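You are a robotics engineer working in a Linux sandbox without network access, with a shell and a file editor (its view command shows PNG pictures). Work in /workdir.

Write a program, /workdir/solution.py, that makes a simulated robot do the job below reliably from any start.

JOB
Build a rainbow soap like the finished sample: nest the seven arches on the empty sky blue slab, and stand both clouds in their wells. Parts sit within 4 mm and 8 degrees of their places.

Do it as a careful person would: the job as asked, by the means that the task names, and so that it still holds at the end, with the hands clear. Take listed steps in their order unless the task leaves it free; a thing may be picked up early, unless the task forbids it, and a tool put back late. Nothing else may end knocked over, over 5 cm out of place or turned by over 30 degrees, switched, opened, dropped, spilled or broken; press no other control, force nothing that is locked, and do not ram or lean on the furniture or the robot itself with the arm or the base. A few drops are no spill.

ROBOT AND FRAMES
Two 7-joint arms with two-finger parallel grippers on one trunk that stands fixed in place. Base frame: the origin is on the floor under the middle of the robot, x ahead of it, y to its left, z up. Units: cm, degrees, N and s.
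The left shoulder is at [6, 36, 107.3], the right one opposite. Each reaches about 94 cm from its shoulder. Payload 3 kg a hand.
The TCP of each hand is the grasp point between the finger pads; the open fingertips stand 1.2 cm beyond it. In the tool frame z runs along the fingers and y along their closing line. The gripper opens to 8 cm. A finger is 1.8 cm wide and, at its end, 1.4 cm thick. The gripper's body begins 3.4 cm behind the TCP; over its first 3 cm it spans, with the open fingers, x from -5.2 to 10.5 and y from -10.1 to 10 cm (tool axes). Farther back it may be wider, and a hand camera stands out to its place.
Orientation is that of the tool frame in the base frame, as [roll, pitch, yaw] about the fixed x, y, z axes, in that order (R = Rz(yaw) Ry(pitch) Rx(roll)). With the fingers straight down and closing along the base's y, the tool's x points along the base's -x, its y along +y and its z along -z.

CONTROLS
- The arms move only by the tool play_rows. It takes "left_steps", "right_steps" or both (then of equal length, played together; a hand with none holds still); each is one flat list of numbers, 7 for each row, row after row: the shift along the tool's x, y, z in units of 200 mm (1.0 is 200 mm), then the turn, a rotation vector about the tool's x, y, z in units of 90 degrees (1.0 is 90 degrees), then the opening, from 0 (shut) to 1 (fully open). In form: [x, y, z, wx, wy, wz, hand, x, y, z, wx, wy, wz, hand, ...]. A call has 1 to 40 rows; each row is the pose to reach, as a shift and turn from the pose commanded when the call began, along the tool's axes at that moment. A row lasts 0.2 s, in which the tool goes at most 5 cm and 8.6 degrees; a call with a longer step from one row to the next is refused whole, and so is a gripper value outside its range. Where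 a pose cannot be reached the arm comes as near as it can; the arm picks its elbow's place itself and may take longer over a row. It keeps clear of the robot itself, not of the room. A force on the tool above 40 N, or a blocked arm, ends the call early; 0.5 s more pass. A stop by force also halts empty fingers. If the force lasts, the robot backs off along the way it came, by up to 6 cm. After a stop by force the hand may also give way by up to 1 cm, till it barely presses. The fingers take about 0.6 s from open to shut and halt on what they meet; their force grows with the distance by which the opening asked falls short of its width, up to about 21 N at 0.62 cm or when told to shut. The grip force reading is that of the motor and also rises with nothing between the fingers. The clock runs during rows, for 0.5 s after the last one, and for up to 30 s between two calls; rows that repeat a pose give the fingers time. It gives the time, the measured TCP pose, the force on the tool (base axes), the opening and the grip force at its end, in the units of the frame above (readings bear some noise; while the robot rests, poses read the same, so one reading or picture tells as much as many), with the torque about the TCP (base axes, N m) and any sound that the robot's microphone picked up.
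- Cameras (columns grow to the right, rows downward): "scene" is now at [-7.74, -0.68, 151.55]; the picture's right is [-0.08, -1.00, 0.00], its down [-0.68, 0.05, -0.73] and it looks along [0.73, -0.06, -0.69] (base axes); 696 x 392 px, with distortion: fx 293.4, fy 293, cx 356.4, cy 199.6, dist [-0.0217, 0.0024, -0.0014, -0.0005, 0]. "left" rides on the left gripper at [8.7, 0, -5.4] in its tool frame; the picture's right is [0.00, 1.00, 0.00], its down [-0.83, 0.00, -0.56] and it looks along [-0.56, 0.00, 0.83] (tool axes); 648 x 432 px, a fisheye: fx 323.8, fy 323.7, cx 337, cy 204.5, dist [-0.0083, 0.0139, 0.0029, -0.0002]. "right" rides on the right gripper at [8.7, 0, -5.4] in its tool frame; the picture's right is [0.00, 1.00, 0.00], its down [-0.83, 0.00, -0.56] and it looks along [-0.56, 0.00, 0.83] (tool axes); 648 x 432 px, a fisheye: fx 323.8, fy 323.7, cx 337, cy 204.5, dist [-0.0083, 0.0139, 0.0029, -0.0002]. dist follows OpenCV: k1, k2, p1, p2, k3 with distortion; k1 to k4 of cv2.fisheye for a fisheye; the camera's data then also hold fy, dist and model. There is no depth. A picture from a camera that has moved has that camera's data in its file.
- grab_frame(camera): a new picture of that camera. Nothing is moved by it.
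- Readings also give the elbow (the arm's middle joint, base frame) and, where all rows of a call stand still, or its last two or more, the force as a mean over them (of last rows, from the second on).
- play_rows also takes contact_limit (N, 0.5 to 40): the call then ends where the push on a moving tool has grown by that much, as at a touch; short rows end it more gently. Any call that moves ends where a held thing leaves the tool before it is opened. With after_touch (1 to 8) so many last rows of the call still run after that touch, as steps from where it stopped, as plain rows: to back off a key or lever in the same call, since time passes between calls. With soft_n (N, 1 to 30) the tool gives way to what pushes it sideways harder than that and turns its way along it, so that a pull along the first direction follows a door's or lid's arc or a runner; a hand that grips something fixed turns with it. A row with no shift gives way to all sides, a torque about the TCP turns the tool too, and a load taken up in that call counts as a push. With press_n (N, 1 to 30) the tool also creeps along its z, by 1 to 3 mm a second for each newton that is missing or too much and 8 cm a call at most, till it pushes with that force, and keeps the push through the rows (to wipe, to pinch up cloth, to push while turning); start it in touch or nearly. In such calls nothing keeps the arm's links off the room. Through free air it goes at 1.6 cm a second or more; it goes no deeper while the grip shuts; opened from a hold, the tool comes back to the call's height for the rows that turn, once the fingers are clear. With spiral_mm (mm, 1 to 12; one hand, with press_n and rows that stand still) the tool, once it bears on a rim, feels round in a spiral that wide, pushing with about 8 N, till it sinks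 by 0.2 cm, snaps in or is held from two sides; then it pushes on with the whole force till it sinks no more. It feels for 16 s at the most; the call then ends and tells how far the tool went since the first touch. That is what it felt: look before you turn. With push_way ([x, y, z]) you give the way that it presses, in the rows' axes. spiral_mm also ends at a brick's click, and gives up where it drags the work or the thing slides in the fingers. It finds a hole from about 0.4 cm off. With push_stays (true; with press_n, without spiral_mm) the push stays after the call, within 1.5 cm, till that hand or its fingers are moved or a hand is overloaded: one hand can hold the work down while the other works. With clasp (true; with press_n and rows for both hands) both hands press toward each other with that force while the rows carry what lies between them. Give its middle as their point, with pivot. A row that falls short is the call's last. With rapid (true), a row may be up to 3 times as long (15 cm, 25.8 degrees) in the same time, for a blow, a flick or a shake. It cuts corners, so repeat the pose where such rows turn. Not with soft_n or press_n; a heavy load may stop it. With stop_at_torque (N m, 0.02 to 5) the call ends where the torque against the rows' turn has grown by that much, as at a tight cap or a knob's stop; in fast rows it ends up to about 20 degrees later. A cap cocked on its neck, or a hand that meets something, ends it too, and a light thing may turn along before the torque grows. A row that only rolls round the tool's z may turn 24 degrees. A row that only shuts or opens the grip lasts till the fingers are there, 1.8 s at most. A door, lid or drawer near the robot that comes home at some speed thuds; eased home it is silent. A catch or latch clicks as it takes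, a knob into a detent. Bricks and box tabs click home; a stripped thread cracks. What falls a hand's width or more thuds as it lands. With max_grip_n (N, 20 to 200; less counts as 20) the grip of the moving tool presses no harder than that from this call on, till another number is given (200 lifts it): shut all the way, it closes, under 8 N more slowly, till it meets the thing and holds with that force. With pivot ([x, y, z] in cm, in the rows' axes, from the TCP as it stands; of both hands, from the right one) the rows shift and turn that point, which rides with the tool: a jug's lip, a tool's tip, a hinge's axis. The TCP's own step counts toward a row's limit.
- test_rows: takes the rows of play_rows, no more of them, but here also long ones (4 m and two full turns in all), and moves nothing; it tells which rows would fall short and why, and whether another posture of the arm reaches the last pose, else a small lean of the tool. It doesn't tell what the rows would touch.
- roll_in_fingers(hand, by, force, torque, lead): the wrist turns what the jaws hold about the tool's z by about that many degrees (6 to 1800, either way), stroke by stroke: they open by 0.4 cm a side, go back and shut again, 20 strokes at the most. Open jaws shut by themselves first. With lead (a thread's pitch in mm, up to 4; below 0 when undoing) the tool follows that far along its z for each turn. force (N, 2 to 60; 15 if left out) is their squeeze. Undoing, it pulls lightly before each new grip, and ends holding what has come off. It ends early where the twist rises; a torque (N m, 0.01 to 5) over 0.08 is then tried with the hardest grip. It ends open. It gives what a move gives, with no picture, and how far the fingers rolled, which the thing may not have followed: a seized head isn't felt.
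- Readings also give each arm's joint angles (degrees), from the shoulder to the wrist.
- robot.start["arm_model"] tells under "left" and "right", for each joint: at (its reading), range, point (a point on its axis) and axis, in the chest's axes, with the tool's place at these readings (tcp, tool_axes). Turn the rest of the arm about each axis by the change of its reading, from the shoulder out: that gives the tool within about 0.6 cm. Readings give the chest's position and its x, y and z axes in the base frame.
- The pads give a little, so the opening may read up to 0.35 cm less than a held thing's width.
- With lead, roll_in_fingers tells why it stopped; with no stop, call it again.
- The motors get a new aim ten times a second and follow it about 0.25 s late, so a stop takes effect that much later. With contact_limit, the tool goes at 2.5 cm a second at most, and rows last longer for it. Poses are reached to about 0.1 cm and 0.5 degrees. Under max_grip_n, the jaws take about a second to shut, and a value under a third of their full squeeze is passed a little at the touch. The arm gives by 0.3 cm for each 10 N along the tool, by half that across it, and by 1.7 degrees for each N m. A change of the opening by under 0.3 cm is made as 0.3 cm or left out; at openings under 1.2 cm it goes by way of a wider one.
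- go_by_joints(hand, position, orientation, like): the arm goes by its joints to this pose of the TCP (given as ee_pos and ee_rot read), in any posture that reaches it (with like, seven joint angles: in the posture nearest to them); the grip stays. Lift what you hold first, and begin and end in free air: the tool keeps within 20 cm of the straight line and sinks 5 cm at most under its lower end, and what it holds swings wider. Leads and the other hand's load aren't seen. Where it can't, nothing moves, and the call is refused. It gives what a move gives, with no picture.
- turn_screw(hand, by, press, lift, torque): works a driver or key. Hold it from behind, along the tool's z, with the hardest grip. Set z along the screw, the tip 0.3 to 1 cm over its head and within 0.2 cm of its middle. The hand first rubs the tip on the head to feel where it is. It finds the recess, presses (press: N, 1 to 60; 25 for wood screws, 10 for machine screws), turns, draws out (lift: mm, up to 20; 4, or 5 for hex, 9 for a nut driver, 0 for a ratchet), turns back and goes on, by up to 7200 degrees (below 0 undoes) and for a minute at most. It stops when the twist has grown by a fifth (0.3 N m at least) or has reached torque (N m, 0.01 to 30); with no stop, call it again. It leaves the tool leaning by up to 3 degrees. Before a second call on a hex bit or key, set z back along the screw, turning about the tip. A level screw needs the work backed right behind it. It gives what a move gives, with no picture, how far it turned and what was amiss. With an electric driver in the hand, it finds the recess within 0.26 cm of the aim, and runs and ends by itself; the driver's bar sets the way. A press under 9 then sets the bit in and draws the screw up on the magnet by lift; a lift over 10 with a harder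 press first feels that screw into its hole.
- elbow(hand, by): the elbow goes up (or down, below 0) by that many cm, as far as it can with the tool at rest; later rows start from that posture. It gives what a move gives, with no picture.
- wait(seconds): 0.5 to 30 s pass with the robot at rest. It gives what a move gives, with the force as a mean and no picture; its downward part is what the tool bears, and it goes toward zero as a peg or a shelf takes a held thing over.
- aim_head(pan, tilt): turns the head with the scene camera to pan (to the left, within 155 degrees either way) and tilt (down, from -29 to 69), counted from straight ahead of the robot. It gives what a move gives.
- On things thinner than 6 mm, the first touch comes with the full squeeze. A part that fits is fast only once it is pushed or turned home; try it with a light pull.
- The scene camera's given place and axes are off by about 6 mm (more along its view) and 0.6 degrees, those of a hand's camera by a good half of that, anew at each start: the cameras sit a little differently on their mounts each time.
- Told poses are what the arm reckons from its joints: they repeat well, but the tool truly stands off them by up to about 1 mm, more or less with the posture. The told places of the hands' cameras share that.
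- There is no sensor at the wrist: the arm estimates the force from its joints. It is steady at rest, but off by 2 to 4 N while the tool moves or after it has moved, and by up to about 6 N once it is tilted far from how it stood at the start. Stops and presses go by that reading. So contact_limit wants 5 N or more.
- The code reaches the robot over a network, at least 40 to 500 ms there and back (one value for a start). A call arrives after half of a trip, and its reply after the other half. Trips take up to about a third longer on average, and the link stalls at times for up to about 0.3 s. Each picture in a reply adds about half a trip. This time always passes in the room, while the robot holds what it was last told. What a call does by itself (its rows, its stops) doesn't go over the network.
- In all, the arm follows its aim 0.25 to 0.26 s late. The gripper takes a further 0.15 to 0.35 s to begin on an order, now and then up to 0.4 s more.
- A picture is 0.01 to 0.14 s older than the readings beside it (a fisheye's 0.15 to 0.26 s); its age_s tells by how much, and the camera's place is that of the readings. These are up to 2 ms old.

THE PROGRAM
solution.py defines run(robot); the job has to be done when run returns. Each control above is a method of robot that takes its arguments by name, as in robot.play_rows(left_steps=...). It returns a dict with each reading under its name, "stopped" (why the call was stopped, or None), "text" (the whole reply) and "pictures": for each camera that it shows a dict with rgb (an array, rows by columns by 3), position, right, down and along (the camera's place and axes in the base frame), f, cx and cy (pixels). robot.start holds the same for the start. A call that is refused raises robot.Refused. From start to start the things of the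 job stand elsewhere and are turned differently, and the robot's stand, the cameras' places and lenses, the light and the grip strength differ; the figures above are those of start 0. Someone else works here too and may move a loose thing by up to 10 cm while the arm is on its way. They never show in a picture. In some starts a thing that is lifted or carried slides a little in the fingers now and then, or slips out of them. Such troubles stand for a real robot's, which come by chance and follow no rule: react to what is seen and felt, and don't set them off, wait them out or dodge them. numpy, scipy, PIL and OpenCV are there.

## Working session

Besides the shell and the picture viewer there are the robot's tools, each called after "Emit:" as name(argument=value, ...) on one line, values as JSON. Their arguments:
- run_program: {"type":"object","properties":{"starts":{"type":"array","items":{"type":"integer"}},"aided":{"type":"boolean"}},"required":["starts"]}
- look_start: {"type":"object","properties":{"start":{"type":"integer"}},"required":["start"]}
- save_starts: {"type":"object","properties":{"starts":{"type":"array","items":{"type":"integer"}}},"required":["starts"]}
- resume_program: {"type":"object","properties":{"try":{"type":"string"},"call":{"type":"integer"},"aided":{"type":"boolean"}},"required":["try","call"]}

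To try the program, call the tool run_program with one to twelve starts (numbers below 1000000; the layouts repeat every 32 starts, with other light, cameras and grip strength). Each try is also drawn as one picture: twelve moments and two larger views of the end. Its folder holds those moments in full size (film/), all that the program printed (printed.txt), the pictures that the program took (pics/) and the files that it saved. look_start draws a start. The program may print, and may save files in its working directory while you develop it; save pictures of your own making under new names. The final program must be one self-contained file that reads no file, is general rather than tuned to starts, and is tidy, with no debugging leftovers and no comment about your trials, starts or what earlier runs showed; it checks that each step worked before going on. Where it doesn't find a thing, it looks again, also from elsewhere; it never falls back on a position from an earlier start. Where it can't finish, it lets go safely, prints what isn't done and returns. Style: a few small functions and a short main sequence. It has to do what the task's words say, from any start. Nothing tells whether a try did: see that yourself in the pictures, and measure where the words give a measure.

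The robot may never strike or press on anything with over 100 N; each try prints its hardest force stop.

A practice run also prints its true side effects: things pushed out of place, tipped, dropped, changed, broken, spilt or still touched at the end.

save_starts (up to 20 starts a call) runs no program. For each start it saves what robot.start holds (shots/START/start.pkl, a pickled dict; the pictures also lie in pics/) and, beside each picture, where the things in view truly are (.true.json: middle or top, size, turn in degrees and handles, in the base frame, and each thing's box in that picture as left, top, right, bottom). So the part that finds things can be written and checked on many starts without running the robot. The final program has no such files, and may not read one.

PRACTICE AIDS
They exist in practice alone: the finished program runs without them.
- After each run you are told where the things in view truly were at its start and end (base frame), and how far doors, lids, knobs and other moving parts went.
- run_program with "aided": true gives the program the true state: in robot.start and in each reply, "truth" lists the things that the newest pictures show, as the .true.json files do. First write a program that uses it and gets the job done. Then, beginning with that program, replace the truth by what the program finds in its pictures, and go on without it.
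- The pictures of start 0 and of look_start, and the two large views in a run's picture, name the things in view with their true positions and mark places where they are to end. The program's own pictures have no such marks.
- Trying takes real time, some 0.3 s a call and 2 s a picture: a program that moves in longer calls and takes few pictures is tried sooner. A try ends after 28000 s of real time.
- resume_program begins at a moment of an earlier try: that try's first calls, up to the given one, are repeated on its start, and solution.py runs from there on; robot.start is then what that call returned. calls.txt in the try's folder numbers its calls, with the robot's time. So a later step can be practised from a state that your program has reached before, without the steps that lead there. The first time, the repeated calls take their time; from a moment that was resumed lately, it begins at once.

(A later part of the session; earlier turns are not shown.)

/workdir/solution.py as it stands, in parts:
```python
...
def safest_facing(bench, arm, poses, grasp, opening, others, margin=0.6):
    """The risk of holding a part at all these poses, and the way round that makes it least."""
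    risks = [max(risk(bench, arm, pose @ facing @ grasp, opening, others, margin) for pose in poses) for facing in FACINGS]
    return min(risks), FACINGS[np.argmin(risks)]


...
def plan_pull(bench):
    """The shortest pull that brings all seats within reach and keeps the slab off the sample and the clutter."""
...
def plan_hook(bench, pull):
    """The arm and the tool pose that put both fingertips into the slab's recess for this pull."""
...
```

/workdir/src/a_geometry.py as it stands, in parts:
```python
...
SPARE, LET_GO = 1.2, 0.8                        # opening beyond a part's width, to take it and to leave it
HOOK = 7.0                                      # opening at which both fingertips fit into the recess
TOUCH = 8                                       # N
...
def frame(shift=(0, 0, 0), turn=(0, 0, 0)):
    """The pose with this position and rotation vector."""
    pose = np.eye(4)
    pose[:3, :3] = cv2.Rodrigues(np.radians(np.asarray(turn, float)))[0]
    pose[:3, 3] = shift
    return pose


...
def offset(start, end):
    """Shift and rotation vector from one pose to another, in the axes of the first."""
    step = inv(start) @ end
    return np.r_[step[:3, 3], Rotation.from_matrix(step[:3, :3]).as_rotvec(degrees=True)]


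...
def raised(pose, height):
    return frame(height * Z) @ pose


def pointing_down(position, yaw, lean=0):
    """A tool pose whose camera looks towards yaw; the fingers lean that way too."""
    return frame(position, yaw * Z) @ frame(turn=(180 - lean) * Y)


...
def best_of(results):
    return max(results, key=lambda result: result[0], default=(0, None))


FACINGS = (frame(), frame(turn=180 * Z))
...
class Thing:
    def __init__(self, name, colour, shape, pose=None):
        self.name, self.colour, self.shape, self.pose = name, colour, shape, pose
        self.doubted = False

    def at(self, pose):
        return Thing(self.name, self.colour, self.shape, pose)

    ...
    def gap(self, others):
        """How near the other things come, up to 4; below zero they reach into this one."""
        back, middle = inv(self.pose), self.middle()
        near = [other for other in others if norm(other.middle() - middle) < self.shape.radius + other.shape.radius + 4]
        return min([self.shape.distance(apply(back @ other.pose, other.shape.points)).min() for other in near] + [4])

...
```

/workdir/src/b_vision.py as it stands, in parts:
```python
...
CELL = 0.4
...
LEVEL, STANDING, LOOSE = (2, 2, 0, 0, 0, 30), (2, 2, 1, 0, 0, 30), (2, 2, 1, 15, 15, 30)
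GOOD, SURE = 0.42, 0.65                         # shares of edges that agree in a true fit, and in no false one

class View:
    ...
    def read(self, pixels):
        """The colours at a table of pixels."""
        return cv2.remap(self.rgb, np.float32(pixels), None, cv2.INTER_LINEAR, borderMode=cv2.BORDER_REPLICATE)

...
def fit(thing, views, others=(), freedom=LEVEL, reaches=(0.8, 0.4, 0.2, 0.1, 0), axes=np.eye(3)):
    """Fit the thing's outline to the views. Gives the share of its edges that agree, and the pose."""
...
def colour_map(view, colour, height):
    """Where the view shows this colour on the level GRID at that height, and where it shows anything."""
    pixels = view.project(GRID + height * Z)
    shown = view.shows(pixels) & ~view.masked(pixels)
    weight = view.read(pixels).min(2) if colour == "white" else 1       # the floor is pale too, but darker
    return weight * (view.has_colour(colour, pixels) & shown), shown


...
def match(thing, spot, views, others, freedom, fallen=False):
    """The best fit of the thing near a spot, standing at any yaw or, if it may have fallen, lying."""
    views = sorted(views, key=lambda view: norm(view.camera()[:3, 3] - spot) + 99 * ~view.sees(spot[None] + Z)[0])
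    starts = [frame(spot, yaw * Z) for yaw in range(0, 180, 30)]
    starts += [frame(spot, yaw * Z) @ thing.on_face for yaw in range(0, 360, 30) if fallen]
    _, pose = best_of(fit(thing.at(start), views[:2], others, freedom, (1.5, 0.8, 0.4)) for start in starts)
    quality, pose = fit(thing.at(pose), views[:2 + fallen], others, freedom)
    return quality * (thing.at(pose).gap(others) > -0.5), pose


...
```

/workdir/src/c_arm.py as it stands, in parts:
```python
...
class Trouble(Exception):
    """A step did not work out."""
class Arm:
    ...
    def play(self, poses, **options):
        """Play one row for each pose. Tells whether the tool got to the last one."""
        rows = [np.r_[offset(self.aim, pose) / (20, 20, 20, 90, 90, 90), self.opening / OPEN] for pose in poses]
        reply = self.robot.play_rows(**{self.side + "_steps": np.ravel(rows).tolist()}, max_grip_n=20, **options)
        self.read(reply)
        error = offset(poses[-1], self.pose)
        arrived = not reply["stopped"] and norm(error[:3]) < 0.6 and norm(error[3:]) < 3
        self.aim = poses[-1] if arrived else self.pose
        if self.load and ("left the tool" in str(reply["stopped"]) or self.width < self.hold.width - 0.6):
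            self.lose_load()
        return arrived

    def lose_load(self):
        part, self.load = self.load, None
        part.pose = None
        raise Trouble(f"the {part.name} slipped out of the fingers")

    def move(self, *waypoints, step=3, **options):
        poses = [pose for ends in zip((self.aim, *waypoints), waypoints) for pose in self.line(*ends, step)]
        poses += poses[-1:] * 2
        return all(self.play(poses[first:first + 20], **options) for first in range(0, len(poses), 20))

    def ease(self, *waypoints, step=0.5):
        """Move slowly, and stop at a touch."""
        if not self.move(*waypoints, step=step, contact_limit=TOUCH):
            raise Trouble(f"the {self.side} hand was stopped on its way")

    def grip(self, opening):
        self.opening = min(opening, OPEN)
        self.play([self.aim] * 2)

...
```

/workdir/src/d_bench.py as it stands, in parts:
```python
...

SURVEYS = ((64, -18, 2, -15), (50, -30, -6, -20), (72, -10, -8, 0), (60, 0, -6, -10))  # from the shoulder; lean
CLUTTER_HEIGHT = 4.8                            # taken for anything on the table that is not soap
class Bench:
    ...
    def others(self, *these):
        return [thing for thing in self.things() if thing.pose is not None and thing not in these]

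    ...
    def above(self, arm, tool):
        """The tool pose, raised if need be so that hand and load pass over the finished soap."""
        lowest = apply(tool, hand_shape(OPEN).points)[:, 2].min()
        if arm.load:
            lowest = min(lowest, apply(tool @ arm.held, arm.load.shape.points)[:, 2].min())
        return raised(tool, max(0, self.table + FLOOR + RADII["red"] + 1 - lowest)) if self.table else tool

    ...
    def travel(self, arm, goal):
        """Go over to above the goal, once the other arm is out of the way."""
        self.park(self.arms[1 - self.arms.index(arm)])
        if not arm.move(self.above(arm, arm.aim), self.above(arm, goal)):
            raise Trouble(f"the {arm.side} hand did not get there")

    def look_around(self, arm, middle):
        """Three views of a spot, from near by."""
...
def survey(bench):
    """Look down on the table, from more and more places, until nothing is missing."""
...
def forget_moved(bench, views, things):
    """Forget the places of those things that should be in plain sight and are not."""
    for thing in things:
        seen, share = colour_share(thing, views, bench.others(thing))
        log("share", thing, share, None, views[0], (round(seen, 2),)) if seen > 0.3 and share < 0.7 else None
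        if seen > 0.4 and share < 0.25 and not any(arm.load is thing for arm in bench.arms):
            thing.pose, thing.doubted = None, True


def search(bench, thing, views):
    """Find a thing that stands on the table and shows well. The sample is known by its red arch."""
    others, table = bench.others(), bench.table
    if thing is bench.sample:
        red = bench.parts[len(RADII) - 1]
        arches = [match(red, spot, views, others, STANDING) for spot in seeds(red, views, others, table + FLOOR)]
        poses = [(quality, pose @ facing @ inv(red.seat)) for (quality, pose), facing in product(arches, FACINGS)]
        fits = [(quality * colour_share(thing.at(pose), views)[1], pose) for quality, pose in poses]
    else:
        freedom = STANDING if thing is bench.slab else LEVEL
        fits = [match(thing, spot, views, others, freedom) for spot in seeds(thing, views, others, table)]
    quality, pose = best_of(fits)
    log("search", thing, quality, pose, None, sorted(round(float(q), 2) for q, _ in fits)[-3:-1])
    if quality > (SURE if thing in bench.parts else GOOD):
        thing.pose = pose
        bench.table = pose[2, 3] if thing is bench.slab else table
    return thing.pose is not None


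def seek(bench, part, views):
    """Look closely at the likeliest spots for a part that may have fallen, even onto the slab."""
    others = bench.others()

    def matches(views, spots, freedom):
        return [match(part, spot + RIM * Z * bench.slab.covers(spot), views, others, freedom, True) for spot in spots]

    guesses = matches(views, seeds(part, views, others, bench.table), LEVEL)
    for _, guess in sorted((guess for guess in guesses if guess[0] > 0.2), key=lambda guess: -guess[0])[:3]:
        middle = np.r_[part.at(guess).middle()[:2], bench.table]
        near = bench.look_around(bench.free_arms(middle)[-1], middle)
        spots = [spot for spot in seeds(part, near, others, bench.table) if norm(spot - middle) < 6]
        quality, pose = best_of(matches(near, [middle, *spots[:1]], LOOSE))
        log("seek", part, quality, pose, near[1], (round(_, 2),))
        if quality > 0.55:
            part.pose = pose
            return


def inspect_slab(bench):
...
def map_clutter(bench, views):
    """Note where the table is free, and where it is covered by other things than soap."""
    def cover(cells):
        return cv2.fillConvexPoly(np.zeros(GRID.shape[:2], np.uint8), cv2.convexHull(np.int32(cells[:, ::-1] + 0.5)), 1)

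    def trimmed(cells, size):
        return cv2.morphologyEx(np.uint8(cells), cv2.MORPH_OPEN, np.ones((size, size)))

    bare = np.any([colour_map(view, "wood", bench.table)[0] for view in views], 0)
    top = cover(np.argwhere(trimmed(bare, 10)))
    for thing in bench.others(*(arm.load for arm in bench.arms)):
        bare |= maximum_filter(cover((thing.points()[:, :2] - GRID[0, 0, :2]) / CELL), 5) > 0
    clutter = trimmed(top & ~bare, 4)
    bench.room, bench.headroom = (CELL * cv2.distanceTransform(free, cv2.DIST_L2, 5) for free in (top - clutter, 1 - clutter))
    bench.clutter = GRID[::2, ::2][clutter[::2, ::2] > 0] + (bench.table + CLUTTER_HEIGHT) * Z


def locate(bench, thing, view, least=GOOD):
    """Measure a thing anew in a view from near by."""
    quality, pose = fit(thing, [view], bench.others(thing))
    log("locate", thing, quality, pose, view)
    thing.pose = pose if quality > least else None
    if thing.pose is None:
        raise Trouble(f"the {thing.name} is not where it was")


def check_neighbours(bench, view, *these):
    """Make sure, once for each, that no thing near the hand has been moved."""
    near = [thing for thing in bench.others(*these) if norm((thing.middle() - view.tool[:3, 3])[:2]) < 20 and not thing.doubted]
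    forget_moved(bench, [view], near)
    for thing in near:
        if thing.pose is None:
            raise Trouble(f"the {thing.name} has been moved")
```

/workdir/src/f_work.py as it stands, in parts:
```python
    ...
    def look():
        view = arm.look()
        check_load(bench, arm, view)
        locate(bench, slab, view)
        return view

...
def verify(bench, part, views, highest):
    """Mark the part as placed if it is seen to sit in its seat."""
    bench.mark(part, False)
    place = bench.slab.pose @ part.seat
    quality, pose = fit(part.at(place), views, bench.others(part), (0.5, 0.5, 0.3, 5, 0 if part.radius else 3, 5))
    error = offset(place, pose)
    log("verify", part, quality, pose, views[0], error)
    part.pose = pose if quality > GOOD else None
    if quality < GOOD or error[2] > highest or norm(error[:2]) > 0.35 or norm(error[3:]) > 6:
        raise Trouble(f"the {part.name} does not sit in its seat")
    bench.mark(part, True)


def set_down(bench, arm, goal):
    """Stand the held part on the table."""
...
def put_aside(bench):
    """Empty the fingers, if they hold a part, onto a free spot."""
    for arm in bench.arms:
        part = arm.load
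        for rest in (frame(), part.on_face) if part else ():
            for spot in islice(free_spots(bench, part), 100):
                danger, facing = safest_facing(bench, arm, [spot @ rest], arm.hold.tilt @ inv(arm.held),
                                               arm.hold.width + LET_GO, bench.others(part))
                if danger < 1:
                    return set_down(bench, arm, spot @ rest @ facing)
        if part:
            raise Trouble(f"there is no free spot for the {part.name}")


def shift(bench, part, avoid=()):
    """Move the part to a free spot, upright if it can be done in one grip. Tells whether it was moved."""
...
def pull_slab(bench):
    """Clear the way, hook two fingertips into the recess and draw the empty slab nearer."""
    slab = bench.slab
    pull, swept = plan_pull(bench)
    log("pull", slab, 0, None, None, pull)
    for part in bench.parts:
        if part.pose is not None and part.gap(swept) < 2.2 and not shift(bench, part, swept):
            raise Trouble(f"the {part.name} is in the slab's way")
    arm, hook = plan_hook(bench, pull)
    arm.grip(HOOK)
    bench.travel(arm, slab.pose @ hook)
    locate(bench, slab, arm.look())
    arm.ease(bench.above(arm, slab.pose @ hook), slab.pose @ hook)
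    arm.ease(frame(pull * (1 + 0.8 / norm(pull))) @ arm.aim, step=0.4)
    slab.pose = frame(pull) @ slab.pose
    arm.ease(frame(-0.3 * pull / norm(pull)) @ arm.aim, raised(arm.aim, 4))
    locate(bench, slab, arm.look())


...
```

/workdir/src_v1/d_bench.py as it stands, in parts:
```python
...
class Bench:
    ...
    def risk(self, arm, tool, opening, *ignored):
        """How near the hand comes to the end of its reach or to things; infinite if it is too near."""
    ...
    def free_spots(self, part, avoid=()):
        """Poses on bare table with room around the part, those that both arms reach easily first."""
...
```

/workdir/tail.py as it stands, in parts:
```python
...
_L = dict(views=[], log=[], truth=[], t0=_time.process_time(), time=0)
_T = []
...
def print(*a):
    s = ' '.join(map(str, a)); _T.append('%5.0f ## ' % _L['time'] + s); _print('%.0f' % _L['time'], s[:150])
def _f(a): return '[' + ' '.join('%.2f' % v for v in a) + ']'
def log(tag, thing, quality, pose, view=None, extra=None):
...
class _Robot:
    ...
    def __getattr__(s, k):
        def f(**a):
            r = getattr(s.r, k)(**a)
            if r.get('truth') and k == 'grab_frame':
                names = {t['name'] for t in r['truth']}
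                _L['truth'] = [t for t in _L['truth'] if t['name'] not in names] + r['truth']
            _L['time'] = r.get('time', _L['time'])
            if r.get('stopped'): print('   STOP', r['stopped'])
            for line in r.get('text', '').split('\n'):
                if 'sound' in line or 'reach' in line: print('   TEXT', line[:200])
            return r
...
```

```bash
cd /workdir && python3 - <<'E'
def sub(p,*pairs):
    s=open(p).read()
    for a,b in pairs:
        assert s.count(a)==1,(p,a,s.count(a))
        s=s.replace(a,b)
    open(p,'w').write(s)
open('ed.py','w').write('''def sub(p,*pairs):
    p='/workdir/src/'+p if '/' not in p and p!='tail.py' else p
    s=open(p).read()
    for a,b in pairs:
        assert s.count(a)==1,(p,a,s.count(a))
        s=s.replace(a,b)
    open(p,'w').write(s)
''')
sub('src/b_vision.py',("GOOD, SURE = 0.42, 0.65  ","GOOD, SURE = 0.42, 0.8   "),
('''    quality, pose = fit(thing.at(pose), views[:2 + fallen], others, freedom)
    return quality * (thing.at(pose).gap(others) > -0.5), pose
''','''    found = thing.at(fit(thing.at(pose), views[:2 + fallen], others, freedom)[1])
    qualities = [fit(found, [view], others, (0.2, 0.2, 0, 0, 0, 1), (0.4, 0.2, 0))[0] for view in views[:2 + fallen]]
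    return np.mean(qualities) * (found.gap(others) > -0.5), found.pose
'''))
sub('src/a_geometry.py',('''        self.doubted = False
''','''        self.was_lost = False

    def lose(self):
        self.pose, self.was_lost = None, True
'''))
sub('src/c_arm.py',('''            self.lose_load()
        return arrived

    def lose_load(self):
        part, self.load = self.load, None
        part.pose = None
        raise Trouble(f"the {part.name} slipped out of the fingers")
''','''            part, self.load = self.load, None
            part.lose()
            raise Trouble(f"the {part.name} slipped out of the fingers")
        return arrived
'''),
('''    def ease(self, *waypoints, step=0.5):
        """Move slowly, and stop at a touch."""
        if not self.move(*waypoints, step=step, contact_limit=TOUCH):
''','''    def settle(self):
        """In free air the tool stands at its aim; if it does not, a stop has changed the aim."""
        error = offset(self.aim, self.pose)
        log("settle", self.load or Thing("", None, None), norm(error[:3]), None, None, error) if norm(error[:3]) > 0.13 or norm(error[3:]) > 0.35 else None
        if norm(error[:3]) > 0.17 or norm(error[3:]) > 0.5:
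            self.aim = self.pose

    def ease(self, *waypoints, step=0.5, limit=TOUCH):
        """Move slowly, and stop at a touch."""
        if not self.move(*waypoints, step=step, contact_limit=limit):
'''))
sub('src/d_bench.py',("((64, -18, 2, -15), (50, -30, -6, -20), (72, -10, -8, 0), (60, 0, -6, -10))  # from","((64, -18, 2, -15), (70, -17, -7, -8), (60, -2, -3, -12))     # from"),
('''            raise Trouble(f"the {arm.side} hand did not get there")
''','''            raise Trouble(f"the {arm.side} hand did not get there")
        arm.settle()
'''),
("thing.pose, thing.doubted = None, True","thing.lose()"),
("not thing.doubted","not thing.was_lost"),
('''    if quality > (SURE if thing in bench.parts else GOOD):''','''    if quality > (SURE if thing in bench.parts and (thing.was_lost or not thing.radius) else GOOD):'''),
('''        quality, pose = best_of(matches(near, [middle, *spots[:1]], LOOSE))
''','''        quality, pose = best_of(matches(near, [middle, *spots[:1]], LEVEL))
        if quality < SURE:
            quality, pose = best_of([(quality, pose), *matches(near, [middle, *spots[:1]], LOOSE)])
'''),
('''    bare = np.any([colour_map(view, "wood", bench.table)[0] for view in views], 0)
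    top = cover(np.argwhere(trimmed(bare, 10)))
''','''    wooden, shown = np.sum([colour_map(view, "wood", bench.table) for view in views], 0)
    top, bare = cover(np.argwhere(trimmed((wooden == shown) & (shown > 1), 8))), wooden > 0
'''),
('''    clutter = trimmed(top & ~bare, 4)
    bench.room, bench.headroom = (CELL * cv2.distanceTransform(free, cv2.DIST_L2, 5) for free in (top - clutter, 1 - clutter))
''','''    clutter = trimmed(~bare, 4)
    bench.room, bench.headroom = (CELL * cv2.distanceTransform(free, cv2.DIST_L2, 5)
                                  for free in (top * (1 - clutter), 1 - top * clutter))
'''),
('''    thing.pose = pose if quality > least else None
    if thing.pose is None:
        raise Trouble(f"the {thing.name} is not where it was")
''','''    if quality < least:
        thing.lose()
        raise Trouble(f"the {thing.name} is not where it was")
    thing.pose = pose
'''))
sub('src/f_work.py',('''    quality, pose = fit(part.at(place), views, bench.others(part), (0.5, 0.5, 0.3, 5, 0 if part.radius else 3, 5))
''','''    freedom = (0.5, 0.5, 0.3, 5, 0 if part.radius else 3, 5)
    quality, pose = fit(part.at(place), views, bench.others(part), freedom, axes=place[:3, :3])
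'''),
('''    part.pose = pose if quality > GOOD else None
    if quality < GOOD or error[2]''','''    part.pose = pose
    if quality < GOOD:
        part.lose()
    if quality < GOOD or error[2]'''),
('''    for arm in bench.arms:
        part = arm.load
        for rest in (frame(), part.on_face) if part else ():
            for spot in islice(free_spots(bench, part), 100):
                danger, facing = safest_facing(bench, arm, [spot @ rest], arm.hold.tilt @ inv(arm.held),
                                               arm.hold.width + LET_GO, bench.others(part))
                if danger < 1:
                    return set_down(bench, arm, spot @ rest @ facing)
        if part:
            raise Trouble(f"there is no free spot for the {part.name}")
''','''    for arm in [arm for arm in bench.arms if arm.load]:
        part, grasp = arm.load, arm.hold.tilt @ inv(arm.held)
        goals = [spot @ rest @ facing for spot in islice(free_spots(bench, part), 40)
                 for rest, facing in product((frame(), part.on_face), FACINGS)]
        risks = [risk(bench, arm, goal @ grasp, arm.hold.width + LET_GO, bench.others(part)) for goal in goals]
        if min(risks, default=np.inf) == np.inf:
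            raise Trouble(f"there is no free spot for the {part.name}")
        set_down(bench, arm, goals[np.argmin(risks)])
'''),
('''    arm.ease(frame(pull * (1 + 0.8 / norm(pull))) @ arm.aim, step=0.4)
    slab.pose = frame(pull) @ slab.pose
''','''    goal, slab.pose = frame(pull) @ slab.pose, None
    arm.ease(frame(pull * (1 + 0.8 / norm(pull))) @ arm.aim, step=0.4, limit=2 * TOUCH)
    slab.pose = goal
'''))
sub('tail.py',("if r.get('stopped'): print('   STOP', r['stopped'])","""if k == 'play_rows':
                side = 'left' if 'left_steps' in a else 'right'; _L['force'] = np.array(r[side + '_ft_force'])
                if 'contact_limit' in a and norm(_L['force']) > 6: _T.append('%5.0f force %s' % (_L['time'], _f(_L['force'])))
            if r.get('stopped'): print('   STOP', r['stopped'][:75], _f(_L['force']))"""))
E
cat > exp_pull.py <<'E'


def run(robot):
    bench = Bench(robot); survey(bench); slab = bench.slab
    pull, swept = plan_pull(bench)
    for part in bench.parts:
        if part.gap(swept) < 2.2: shift(bench, part, swept)
    arm, hook = plan_hook(bench, pull)
    print(arm.side, pull, offset(pointing_down((0,0,0),90), hook))
    arm.grip(HOOK)
    bench.travel(arm, slab.pose @ hook)
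    locate(bench, slab, arm.look())
    arm.ease(bench.above(arm, slab.pose @ hook), raised(slab.pose @ hook, 1)); print('free', _f(_L['force']))
    arm.ease(slab.pose @ hook); print('in', _f(_L['force']), _f((arm.pose - arm.aim)[:3, 3]))
    arm.look()
    for k in range(10):
        arm.move(frame(0.5 * pull / norm(pull)) @ arm.aim, step=0.4, contact_limit=25)
        print(k, _f(_L['force']), _f((arm.pose - arm.aim)[:3, 3]))
    arm.look()
    arm.move(raised(arm.aim, 4)); print('out', _f(_L['force']))
E
cat src/*.py exp_pull.py tail.py > solution.py
```

```text
(no output)
```

Emit:
run_program(starts=[7,20], aided=true)

```text
start 7: the program crashed; ended at 82 s after 27 calls; force stops 1, the hardest at 40 N; side effects: none; picture: runs/014_start7/film.png
truly, at the start (base frame, cm): sky blue soap slab middle [83.5, -14.5, 77.1], turned -96.0 degrees; purple soap arch middle [75.6, -19.7, 76.7], turned 59.0 degrees; blue soap arch middle [75.9, -2.4, 77.0], turned -88.0 degrees; teal soap arch middle [79.3, -29.6, 77.4], turned 83.0 degrees; green soap arch middle [69.2, -5.6, 77.7], turned -102.0 degrees; yellow soap arch middle [70.4, -33.0, 78.0], turned -134.0 degrees; orange soap arch middle [67.3, -16.4, 78.4], turned -87.0 degrees; red soap arch middle [74.6, 21.1, 78.7], turned 145.0 degrees; soap cloud middle [70.4, 12.3, 77.3], turned 174.0 degrees; soap cloud middle [84.9, -33.4, 77.3], turned -129.0 degrees; sample sign middle [73.4, 6.2, 77.1], turned -91.0 degrees
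truly, at the end (base frame, cm): sky blue soap slab middle [83.5, -14.5, 77.1], turned -96.0 degrees; purple soap arch middle [75.8, -19.7, 76.7], turned 58.0 degrees; blue soap arch middle [75.9, -2.4, 77.0], turned -88.0 degrees; teal soap arch middle [79.3, -29.6, 77.4], turned 83.0 degrees; green soap arch middle [69.2, -5.6, 77.7], turned -102.0 degrees; yellow soap arch middle [70.4, -33.0, 78.0], turned -134.0 degrees; orange soap arch middle [67.3, -16.4, 78.4], turned -87.0 degrees; red soap arch middle [74.6, 21.1, 78.7], turned 145.0 degrees; soap cloud middle [70.4, 12.3, 77.3], turned 174.0 degrees; soap cloud middle [84.9, -33.4, 77.3], turned -129.0 degrees; soap base cube middle [93.9, -26.0, 77.8], turned 5.0 degrees; soap base cube middle [95.0, -21.1, 77.8], turned -28.0 degrees; soap base cube middle [97.9, -25.3, 77.8], turned 33.0 degrees; soap cube tub middle [99.5, -23.0, 78.2], turned 3.0 degrees; soap base cube middle [101.0, -22.2, 77.8], turned 12.0 degrees; sample sign middle [73.4, 6.2, 77.1], turned -91.0 degrees
80    STOP stopped in row 1 (right hand): the force on the tool passed its limit at 40 [2.00 1.30 4.30]
82 cpu 27
Traceback (most recent call last):
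  File "solution.py", line 1212, in run
    _run(_Robot(robot))
    ~~~~^^^^^^^^^^^^^^^
  File "solution.py", line 1147, in run
    if part.gap(swept) < 2.2: shift(bench, part, swept)
                              ~~~~~^^^^^^^^^^^^^^^^^^^^
  File "solution.py", line 1038, in shift
    take(bench, part, route)
    ~~~~^^^^^^^^^^^^^^^^^^^^
  File "solution.py", line 945, in take
    raise Trouble(f"the fingers missed the {part.name}")
<run_path>.Trouble: the fingers missed the purple arch

start 20: the program crashed; ended at 91 s after 30 calls; force stops 0; side effects: none; picture: runs/014_start20/film.png
truly, at the start (base frame, cm): sky blue soap slab middle [79.7, -0.5, 77.1], turned -83.0 degrees; purple soap arch middle [83.5, -18.5, 76.7], turned 175.0 degrees; blue soap arch middle [74.1, 36.3, 77.0], turned -78.0 degrees; teal soap arch middle [76.9, -14.5, 77.4], turned -47.0 degrees; green soap arch middle [63.6, 7.3, 77.7], turned -99.0 degrees; yellow soap arch middle [65.0, -18.8, 78.0], turned -99.0 degrees; orange soap arch middle [67.5, -4.0, 78.4], turned -83.0 degrees; red soap arch middle [64.3, 20.6, 78.7], turned 88.0 degrees; soap cloud middle [72.7, 9.2, 77.3], turned 180.0 degrees; soap cloud middle [69.7, 13.4, 77.3], turned 140.0 degrees; sample sign middle [71.2, 24.3, 77.1], turned -64.0 degrees; finished rainbow soap middle [80.6, 22.8, 79.4], turned -90.0 degrees; soap base cube middle [88.9, -11.0, 77.8], turned 5.0 degrees
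truly, at the end (base frame, cm): sky blue soap slab middle [79.7, -0.5, 77.1], turned -83.0 degrees; purple soap arch middle [83.5, -18.5, 76.7], turned 175.0 degrees; blue soap arch middle [74.1, 36.3, 77.0], turned -78.0 degrees; teal soap arch middle [76.9, -14.5, 77.4], turned -47.0 degrees; green soap arch middle [63.6, 7.3, 77.7], turned -99.0 degrees; yellow soap arch middle [65.0, -18.8, 78.0], turned -99.0 degrees; orange soap arch middle [67.5, -4.0, 78.4], turned -83.0 degrees; red soap arch middle [64.3, 20.6, 78.7], turned 88.0 degrees; soap cloud middle [73.3, 9.4, 77.4], turned -161.0 degrees; soap cloud middle [69.7, 13.4, 77.3], turned 140.0 degrees; sample sign middle [71.2, 24.3, 77.1], turned -64.0 degrees; finished rainbow soap middle [80.6, 22.8, 79.4], turned -90.0 degrees; soap base cube middle [90.0, -6.1, 77.8], turned -28.0 degrees; soap base cube middle [88.9, -11.0, 77.8], turned 5.0 degrees; soap cube tub middle [94.5, -8.0, 78.2], turned 3.0 degrees; soap base cube middle [92.9, -10.3, 77.8], turned 33.0 degrees
91    STOP stopped in row 6 (left hand): the held thing left the tool; the commanded p [0.50 0.40 1.00]
91 cpu 29
Traceback (most recent call last):
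  File "solution.py", line 1212, in run
    _run(_Robot(robot))
    ~~~~^^^^^^^^^^^^^^^
  File "solution.py", line 1147, in run
    if part.gap(swept) < 2.2: shift(bench, part, swept)
                              ~~~~~^^^^^^^^^^^^^^^^^^^^
  File "solution.py", line 1039, in shift
    set_down(bench, route.arm, goal @ route.goal_facing)
    ~~~~~~~~^^^^^^^^^^^^^^^^^^^^^^^^^^^^^^^^^^^^^^^^^^^^
  File "solution.py", line 1009, in set_down
    bench.travel(arm, goal @ arm.hold.tilt @ inv(arm.held))
    ~~~~~~~~~~~~^^^^^^^^^^^^^^^^^^^^^^^^^^^^^^^^^^^^^^^^^^^
  File "solution.py", line 682, in travel
    if not arm.move(self.above(arm, arm.aim), self.above(arm, goal)):
           ~~~~~~~~^^^^^^^^^^^^^^^^^^^^^^^^^^^^^^^^^^^^^^^^^^^^^^^^^
  File "solution.py", line 604, in move
    return all(self.play(poses[first:first + 20], **options) for first in range(0, len(poses), 20))
  File "solution.py", line 604, in <genexpr>
    return all(self.play(poses[first:first + 20], **options) for first in range(0, len(poses), 20))
               ~~~~~~~~~^^^^^^^^^^^^^^^^^^^^^^^^^^^^^^^^^^^^
  File "solution.py", line 598, in play
    raise Trouble(f"the {part.name} slipped out of the fingers")
<run_path>.Trouble: the cloud slipped out of the fingers
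```

```bash
cd /workdir && ls && wc -l src/*.py && cat src/a_geometry.py
```

```text
ba.py
cam.py
dev.py
devarm.py
ed.py
ev_search.py
ev_slab.py
exp_pull.py
exp_slip.py
m2.py
maps.py
mk.sh
mont.py
mp.py
o1.txt
o2.txt
pics
plan_test.py
reach.py
runs
shots
solution.py
src
src_v1
st.py
start0
sv.py
t.py
t2.py
tab.py
tail.py
tail_survey.py
truth.py
v
  314 src/a_geometry.py
  218 src/b_vision.py
   94 src/c_arm.py
  206 src/d_bench.py
   90 src/e_plan.py
  218 src/f_work.py
 1140 total
"""Build the rainbow soap: nest seven arches on the empty slab, then stand two clouds in its wells.

Things are found by colour in the hand cameras and measured by fitting their outlines.
Lengths are in cm and angles in degrees. A pose is a 4 x 4 matrix. A thing's own frame has
its origin in the middle of its foot, x along its length, y along its depth and z up.
"""
from collections import namedtuple
from contextlib import suppress
from functools import lru_cache
from itertools import islice, product

import cv2
import numpy as np
from numpy.linalg import inv, norm
from scipy.ndimage import gaussian_filter, maximum_filter
from scipy.spatial.transform import Rotation

# The soap.
RADII = dict(purple=1.40, blue=2.06, teal=2.72, green=3.38, yellow=4.04, orange=4.70, red=5.36)
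WALL, DEPTH = 0.6, 3.4                          # of every arch
CLOUD_LENGTH, CLOUD_DEPTH = 4.0, 1.4
SLAB_LENGTH, SLAB_DEPTH, RIM, FLOOR = 13.18, 7.16, 1.69, 1.39
RECESS = (0.0, 1.19, 5.42, 1.74)                # middle and half size on the slab's top
WELLS = ((-3.7, -2.17, 2.04, 0.74), (3.7, -2.17, 2.04, 0.74))

# Ranges of hue and saturation, once the table top is balanced to WOOD.
WOOD = np.array([1.0, 0.76, 0.35])
COLOURS = dict(red=(-15, 14, 0.3, 1), orange=(14, 31, 0.4, 1), yellow=(45, 70, 0.45, 1),
               green=(85, 145, 0.25, 1), teal=(148, 183, 0.35, 1), blue=(210, 245, 0.3, 1),
               purple=(248, 325, 0.2, 1), sky=(70, 212, 0, 0.6), white=(-30, 150, 0, 0.47),
               wooden=(28, 50, 0.5, 0.85), wood=(32, 44, 0.55, 0.85))

# The robot.
TIP = 1.2                                       # fingertips beyond the TCP
OPEN = 8.0
SPARE, LET_GO = 1.2, 0.8                        # opening beyond a part's width, to take it and to leave it
HOOK = 7.0                                      # opening at which both fingertips fit into the recess
TOUCH = 8                                       # N
BITE = 0.6                                      # how far the fingertips reach over an arch's wall
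PAD = (0.966, 0.913, -0.52, 0.88)               # half width, thickness, top and tip of a finger pad
LEANS = (0, -8, 8, -15, 15, -22, 22, -30, 30, -38, 38)
ARM_LENGTH, WRIST_BACK, WRIST_ASIDE, WRIST_ROLL = 71.9, 20.7, 8.8, 158
ATTEMPTS = 10
X, Y, Z = np.eye(3)


# ---------------------------------------------------------------- poses

def frame(shift=(0, 0, 0), turn=(0, 0, 0)):
    """The pose with this position and rotation vector."""
    pose = np.eye(4)
    pose[:3, :3] = cv2.Rodrigues(np.radians(np.asarray(turn, float)))[0]
    pose[:3, 3] = shift
    return pose


def apply(pose, points):
    return points @ pose[:3, :3].T + pose[:3, 3]


def offset(start, end):
    """Shift and rotation vector from one pose to another, in the axes of the first."""
    step = inv(start) @ end
    return np.r_[step[:3, 3], Rotation.from_matrix(step[:3, :3]).as_rotvec(degrees=True)]


def nudged(pose, step, axes=np.eye(3)):
    """The pose shifted and turned about its own origin, along the given axes."""
    result = frame(turn=axes @ step[3:]) @ pose
    result[:3, 3] = pose[:3, 3] + axes @ step[:3]
    return result


def raised(pose, height):
    return frame(height * Z) @ pose


def pointing_down(position, yaw, lean=0):
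    """A tool pose whose camera looks towards yaw; the fingers lean that way too."""
    return frame(position, yaw * Z) @ frame(turn=(180 - lean) * Y)


def direction(start, end):
    """The level unit vector from one point towards another, and its yaw."""
    x, y = (end - start)[:2]
    return np.array([x, y, 0]) / np.hypot(x, y), np.degrees(np.arctan2(y, x))


def best_of(results):
    return max(results, key=lambda result: result[0], default=(0, None))


FACINGS = (frame(), frame(turn=180 * Z))


# ---------------------------------------------------------------- shapes

class Shape:
    """A solid: its signed distance, points on its surface and the edges to look for.

    An edge sample holds five vectors: its point, its direction, a direction into the solid
    and the normals of its two faces. With no second normal it is the border of a dark face.
    """

    def __init__(self, distance, points, edges=np.zeros((0, 5, 3))):
        self.distance, self.points, self.edges = distance, points, edges
        self.middle = (points.min(0) + points.max(0)) / 2
        self.radius = norm(points - self.middle, axis=1).max()

    def joined(self, other, pose):
        """This shape with another one standing on it."""
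        back = inv(pose)
        return Shape(lambda p: np.minimum(self.distance(p), other.distance(apply(back, p))),
                     np.vstack([self.points, apply(pose, other.points)]), self.edges)


def between(start, end, spacing=0.35):
    """Evenly spaced points from start up to, but without, end."""
    return np.linspace(start, end, int(norm(np.subtract(end, start)) / spacing) + 1, endpoint=False)


def arc(x, z, radius, start, end):
    angles = np.radians(np.linspace(start, end, int(abs(end - start) / 6) + 1))
    return np.c_[x + radius * np.cos(angles), z + radius * np.sin(angles)]


def prism(profile, depth):
    """The solid whose counter-clockwise (x, z) profile is drawn out along y."""
    profile = np.asarray(profile, float)
    cell, low = 0.025, profile.min(0) - 4
    size = ((profile.max(0) + 4 - low) / cell).astype(int)
    inside = cv2.fillPoly(np.zeros(size[::-1], np.uint8), [np.int32(np.round((profile - low) / cell))], 1)
    field = cell * (cv2.distanceTransform(1 - inside, cv2.DIST_L2, 5) - cv2.distanceTransform(inside, cv2.DIST_L2, 5))

    def distance(points):
        index = np.clip((points[..., ::2] - low) / cell + 0.5, 0, size - 1).astype(int)
        return np.maximum(field[index[..., 1], index[..., 0]], np.abs(points[..., 1]) - depth / 2)

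    ring = np.insert(np.vstack([between(a, b) for a, b in zip(profile, np.roll(profile, -1, 0))]), 1, 0, axis=1)
    chords = np.roll(ring, -1, 0) - ring
    along = chords / norm(chords, axis=1, keepdims=True)
    normal, across = np.cross(Y, along), np.tile(Y, (len(ring), 1))
    before = np.roll(normal, 1, 0)
    edges = [np.stack([ring + chords / 2 + side * depth / 2 * Y, along, -normal - side * Y, normal, side * across], 1)
             for side in (-1, 1)]
    edges += [np.stack([ring + y * Y, across, -normal - before, normal, before], 1)
              for y in np.linspace(0.15 - depth / 2, depth / 2 - 0.15, int(depth / 0.3))]
    edges = np.vstack(edges)
    return Shape(distance, edges[:, 0], edges)


def dark_border(start, end, inward, normal, spacing=0.35):
    points = between(start, end, spacing)[1:]
    along = np.subtract(end, start) / norm(np.subtract(end, start))
    return np.array([[point, along, inward, normal, np.zeros(3)] for point in points])


def box_distance(points, boxes):
    """Distance to the nearest of some boxes, each given by its low and high corner."""
    points = points[..., None, :]
    return np.maximum(boxes[:, 0] - points, points - boxes[:, 1]).max(-1).min(-1)


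def block(length, depth, height):
    return prism([(-length / 2, 0), (length / 2, 0), (length / 2, height), (-length / 2, height)], depth)


def arch_shape(radius):
    return prism(np.vstack([arc(0, 0, radius, 0, 180), arc(0, 0, radius - WALL, 180, 0)]), DEPTH)


def cloud_shape():
    lobes = [arc(1.15, 1.1, 0.85, 0, 90), arc(0, 1.55, 1.1, 22, 158), arc(-1.15, 1.1, 0.85, 90, 180)]
    return prism(np.vstack([[(-CLOUD_LENGTH / 2, 0), (CLOUD_LENGTH / 2, 0)], *lobes]), CLOUD_DEPTH)


def slab_shape():
    solid = block(SLAB_LENGTH, SLAB_DEPTH, RIM)
    holes = np.array([[(x - a, y - b, FLOOR), (x + a, y + b, RIM + 9)] for x, y, a, b in (RECESS, *WELLS)])
    walls = []
    for (x0, y0, _), (x1, y1, _) in holes:
        for z, inward in ((RIM, -Z), (FLOOR, Z)):
            walls += [dark_border((x0, y0, z), (x1, y0, z), inward, Y), dark_border((x0, y1, z), (x1, y1, z), inward, -Y),
                      dark_border((x0, y0, z), (x0, y1, z), inward, X), dark_border((x1, y0, z), (x1, y1, z), inward, -X)]
    walls = np.vstack(walls)
    walls = walls[np.abs(walls[:, 0, 0]) > 1.2]           # the core breaks the walls in the middle
    return Shape(lambda p: np.maximum(solid.distance(p), -box_distance(p, holes)), solid.points,
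                 np.vstack([solid.edges, walls]))


def soap_shape(parts):
    """The slab with these parts in their seats."""
    shape = slab_shape()
    for part in [part for part in parts if part.radius][-1:]:
        shape = shape.joined(prism(arc(0, 0, part.radius, 0, 180), DEPTH), part.seat)
    for part in [part for part in parts if not part.radius]:
        shape = shape.joined(part.shape, part.seat)
    return shape


@lru_cache
def hand_shape(opening, with_camera=True):
    """Fingers, body, side box and camera in the tool frame."""
    y = opening / 2
    finger = np.array([[(-0.9, y, -0.7), (0.9, y + 1.4, TIP)], [(-1, y + 0.8, -1.4), (1, y + 2.0, -0.6)],
                       [(-1.1, y + 0.8, -3.4), (1.1, y + 2.7, -1.3)]])
    boxes = np.vstack([finger, np.sort(finger * (1, -1, 1), axis=1),
                       [[(-2.1, -10.3, -5), (2.1, 10.3, -3.4)], [(-2.9, -10.3, -12), (2.9, 10.3, -5)],
                        [(-5.3, -2, -9), (-2, 2, -4.4)], [(7.2, -1.8, -9), (10.8, 1.8, -4.8)]]])
    boxes = boxes if with_camera else boxes[:-1]
    return Shape(lambda p: box_distance(p, boxes), np.array([corner for box in boxes for corner in product(*box.T)]))


def pads_shape(opening):
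    """The borders of the black finger pads, as the hand's own camera sees them."""
    (x, thick, top, tip), edges = PAD, []
    for side in (-1, 1):
        near, far = side * (opening / 2 + 0.2), side * (opening / 2 + thick)
        edges += [dark_border((x, near, tip), (x, far, tip), -Z, X, 0.08),
                  dark_border((-x, near, top), (-x, far, top), X, -Z, 0.08),
                  dark_border((x, far, tip), (x, far, top), -side * Y, X, 0.15),
                  dark_border((x, far, top), (-x, far, top), -side * Y, -Z, 0.15)]
    edges = np.vstack(edges)
    return Shape(lambda p: np.ones(p.shape[:-1]), edges[:, 0], edges)


class Thing:
    def __init__(self, name, colour, shape, pose=None):
        self.name, self.colour, self.shape, self.pose = name, colour, shape, pose
        self.was_lost = False

    def lose(self):
        self.pose, self.was_lost = None, True

    def at(self, pose):
        return Thing(self.name, self.colour, self.shape, pose)

    def points(self):
        return apply(self.pose, self.shape.points)

    def middle(self):
        return apply(self.pose, self.shape.middle)

    def gap(self, others):
        """How near the other things come, up to 4; below zero they reach into this one."""
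        back, middle = inv(self.pose), self.middle()
        near = [other for other in others if norm(other.middle() - middle) < self.shape.radius + other.shape.radius + 4]
        return min([self.shape.distance(apply(back @ other.pose, other.shape.points)).min() for other in near] + [4])

    def covers(self, spot):
        """Whether this thing stands on that spot of the table."""
        return self.shape.distance(apply(inv(self.pose), spot + 0.5 * Z)) < 0.3

    def hides(self, points, eye, margin):
        """Which of the points lie behind this thing, or within margin of that, as seen from eye."""
        back, middle, radius = inv(self.pose), self.shape.middle, self.shape.radius + 0.3
        points, eye = apply(back, points), apply(back, eye)
        length = norm(eye - points, axis=1)
        rays = (eye - points) / length[:, None]
        nearest = ((middle - points) * rays).sum(1)
        close = norm(points + nearest[:, None] * rays - middle, axis=1) < radius
        way = np.clip(nearest[close, None] + np.arange(-radius, radius, 0.3), 0.1, length[close, None])
        hidden = np.zeros(len(points), bool)
        hidden[close] = self.shape.distance(points[close, None] + way[..., None] * rays[close, None]).min(1) < margin
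        return hidden


# The tool's pose on a part, the part's width there, how the part is tilted to be set down, and a cost.
Grip = namedtuple("Grip", "pose width tilt cost")


class Part(Thing):
    """An arch (with its radius) or a cloud, its seat on the slab and the ways to hold it."""

    def __init__(self, colour, hole):
        self.radius, self.hole, self.seat = RADII.get(colour), hole, frame((*hole[:2], FLOOR))
        self.placed, self.tries = False, 0
        if self.radius:
            super().__init__(colour + " arch", colour, arch_shape(self.radius))
        else:
            super().__init__("cloud", colour, cloud_shape())
        self.foot = self.shape.points[:, :2].max(0)
        self.on_face = frame(self.foot[1] * Z + self.shape.middle[2] * Y, 90 * X)
        self.grips = [self.by_faces(lean) if self.radius else self.by_ends(lean) for lean in LEANS]
        self.other_grips = [self.by_ends(side * lean, leg) for side, lean in product((-1, 1), (0, 42, 62, 90))
                            for leg in ((-1, 1) if 2 * self.foot[0] + SPARE > OPEN else (0,))]

    def by_faces(self, lean):
        pose = pointing_down((0, 0, 0), 0, lean) @ frame(-(self.radius - BITE + TIP) * Z)
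        return Grip(pose, DEPTH, frame(), abs(lean) / 40)

    def by_ends(self, lean, leg=0):
        """A grip on both ends, or on one leg of a large arch. With a steep lean it rights a fallen part."""
        side = np.sign(lean) if abs(lean) > 40 else 0
        middle = (leg * (self.foot[0] - WALL / 2), -side * max(0.2, self.foot[1] - 1), 0.9)
        edge = side * self.foot[1] * Y
        tilt = frame(edge, -12 * side * X) @ frame(-edge) if abs(lean) < 90 else frame()
        return Grip(pointing_down(middle, 90, lean) @ frame(-1.1 * Z), WALL + 0.3 if leg else 2 * self.foot[0],
                    tilt, abs(lean) / 40 + bool(self.radius))

    def way_in(self, shoulder):
        """Poses on the slab by which the part goes in: one corner first, which finds the walls by touch."""
        corner = np.sign(shoulder[:2] - self.seat[:2, 3])
        corner[1] = corner[1] if self.radius else -1
        snug = corner * (np.abs(self.hole[2:] - self.foot) < 0.2)
        pivot, tilt = np.r_[corner * self.foot, 0], np.degrees(np.arctan(0.2 / self.foot)) * snug

        def pose(x, y, z, tilted):
            turn = frame(turn=tilted[0] * tilt[0] * Y) @ frame(turn=-tilted[1] * tilt[1] * X)
            return self.seat @ frame(pivot + np.r_[snug * (x, y), z]) @ turn @ frame(-pivot)

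        along = [pose(0.18, -0.18, 0.05, (1, 1)), pose(0.12, -0.18, 0.05, (0, 1))] if snug[0] else []
        return [pose(-0.18, -0.18, 0.8, (1, 1)), pose(-0.18, -0.18, 0.05, (1, 1)), *along,
                pose(0.12, 0.18, 0.05, (0, 1)), pose(0.12, 0.12, 0.05, (0, 0)), pose(0.12, 0.12, -0.02, (0, 0))]
```

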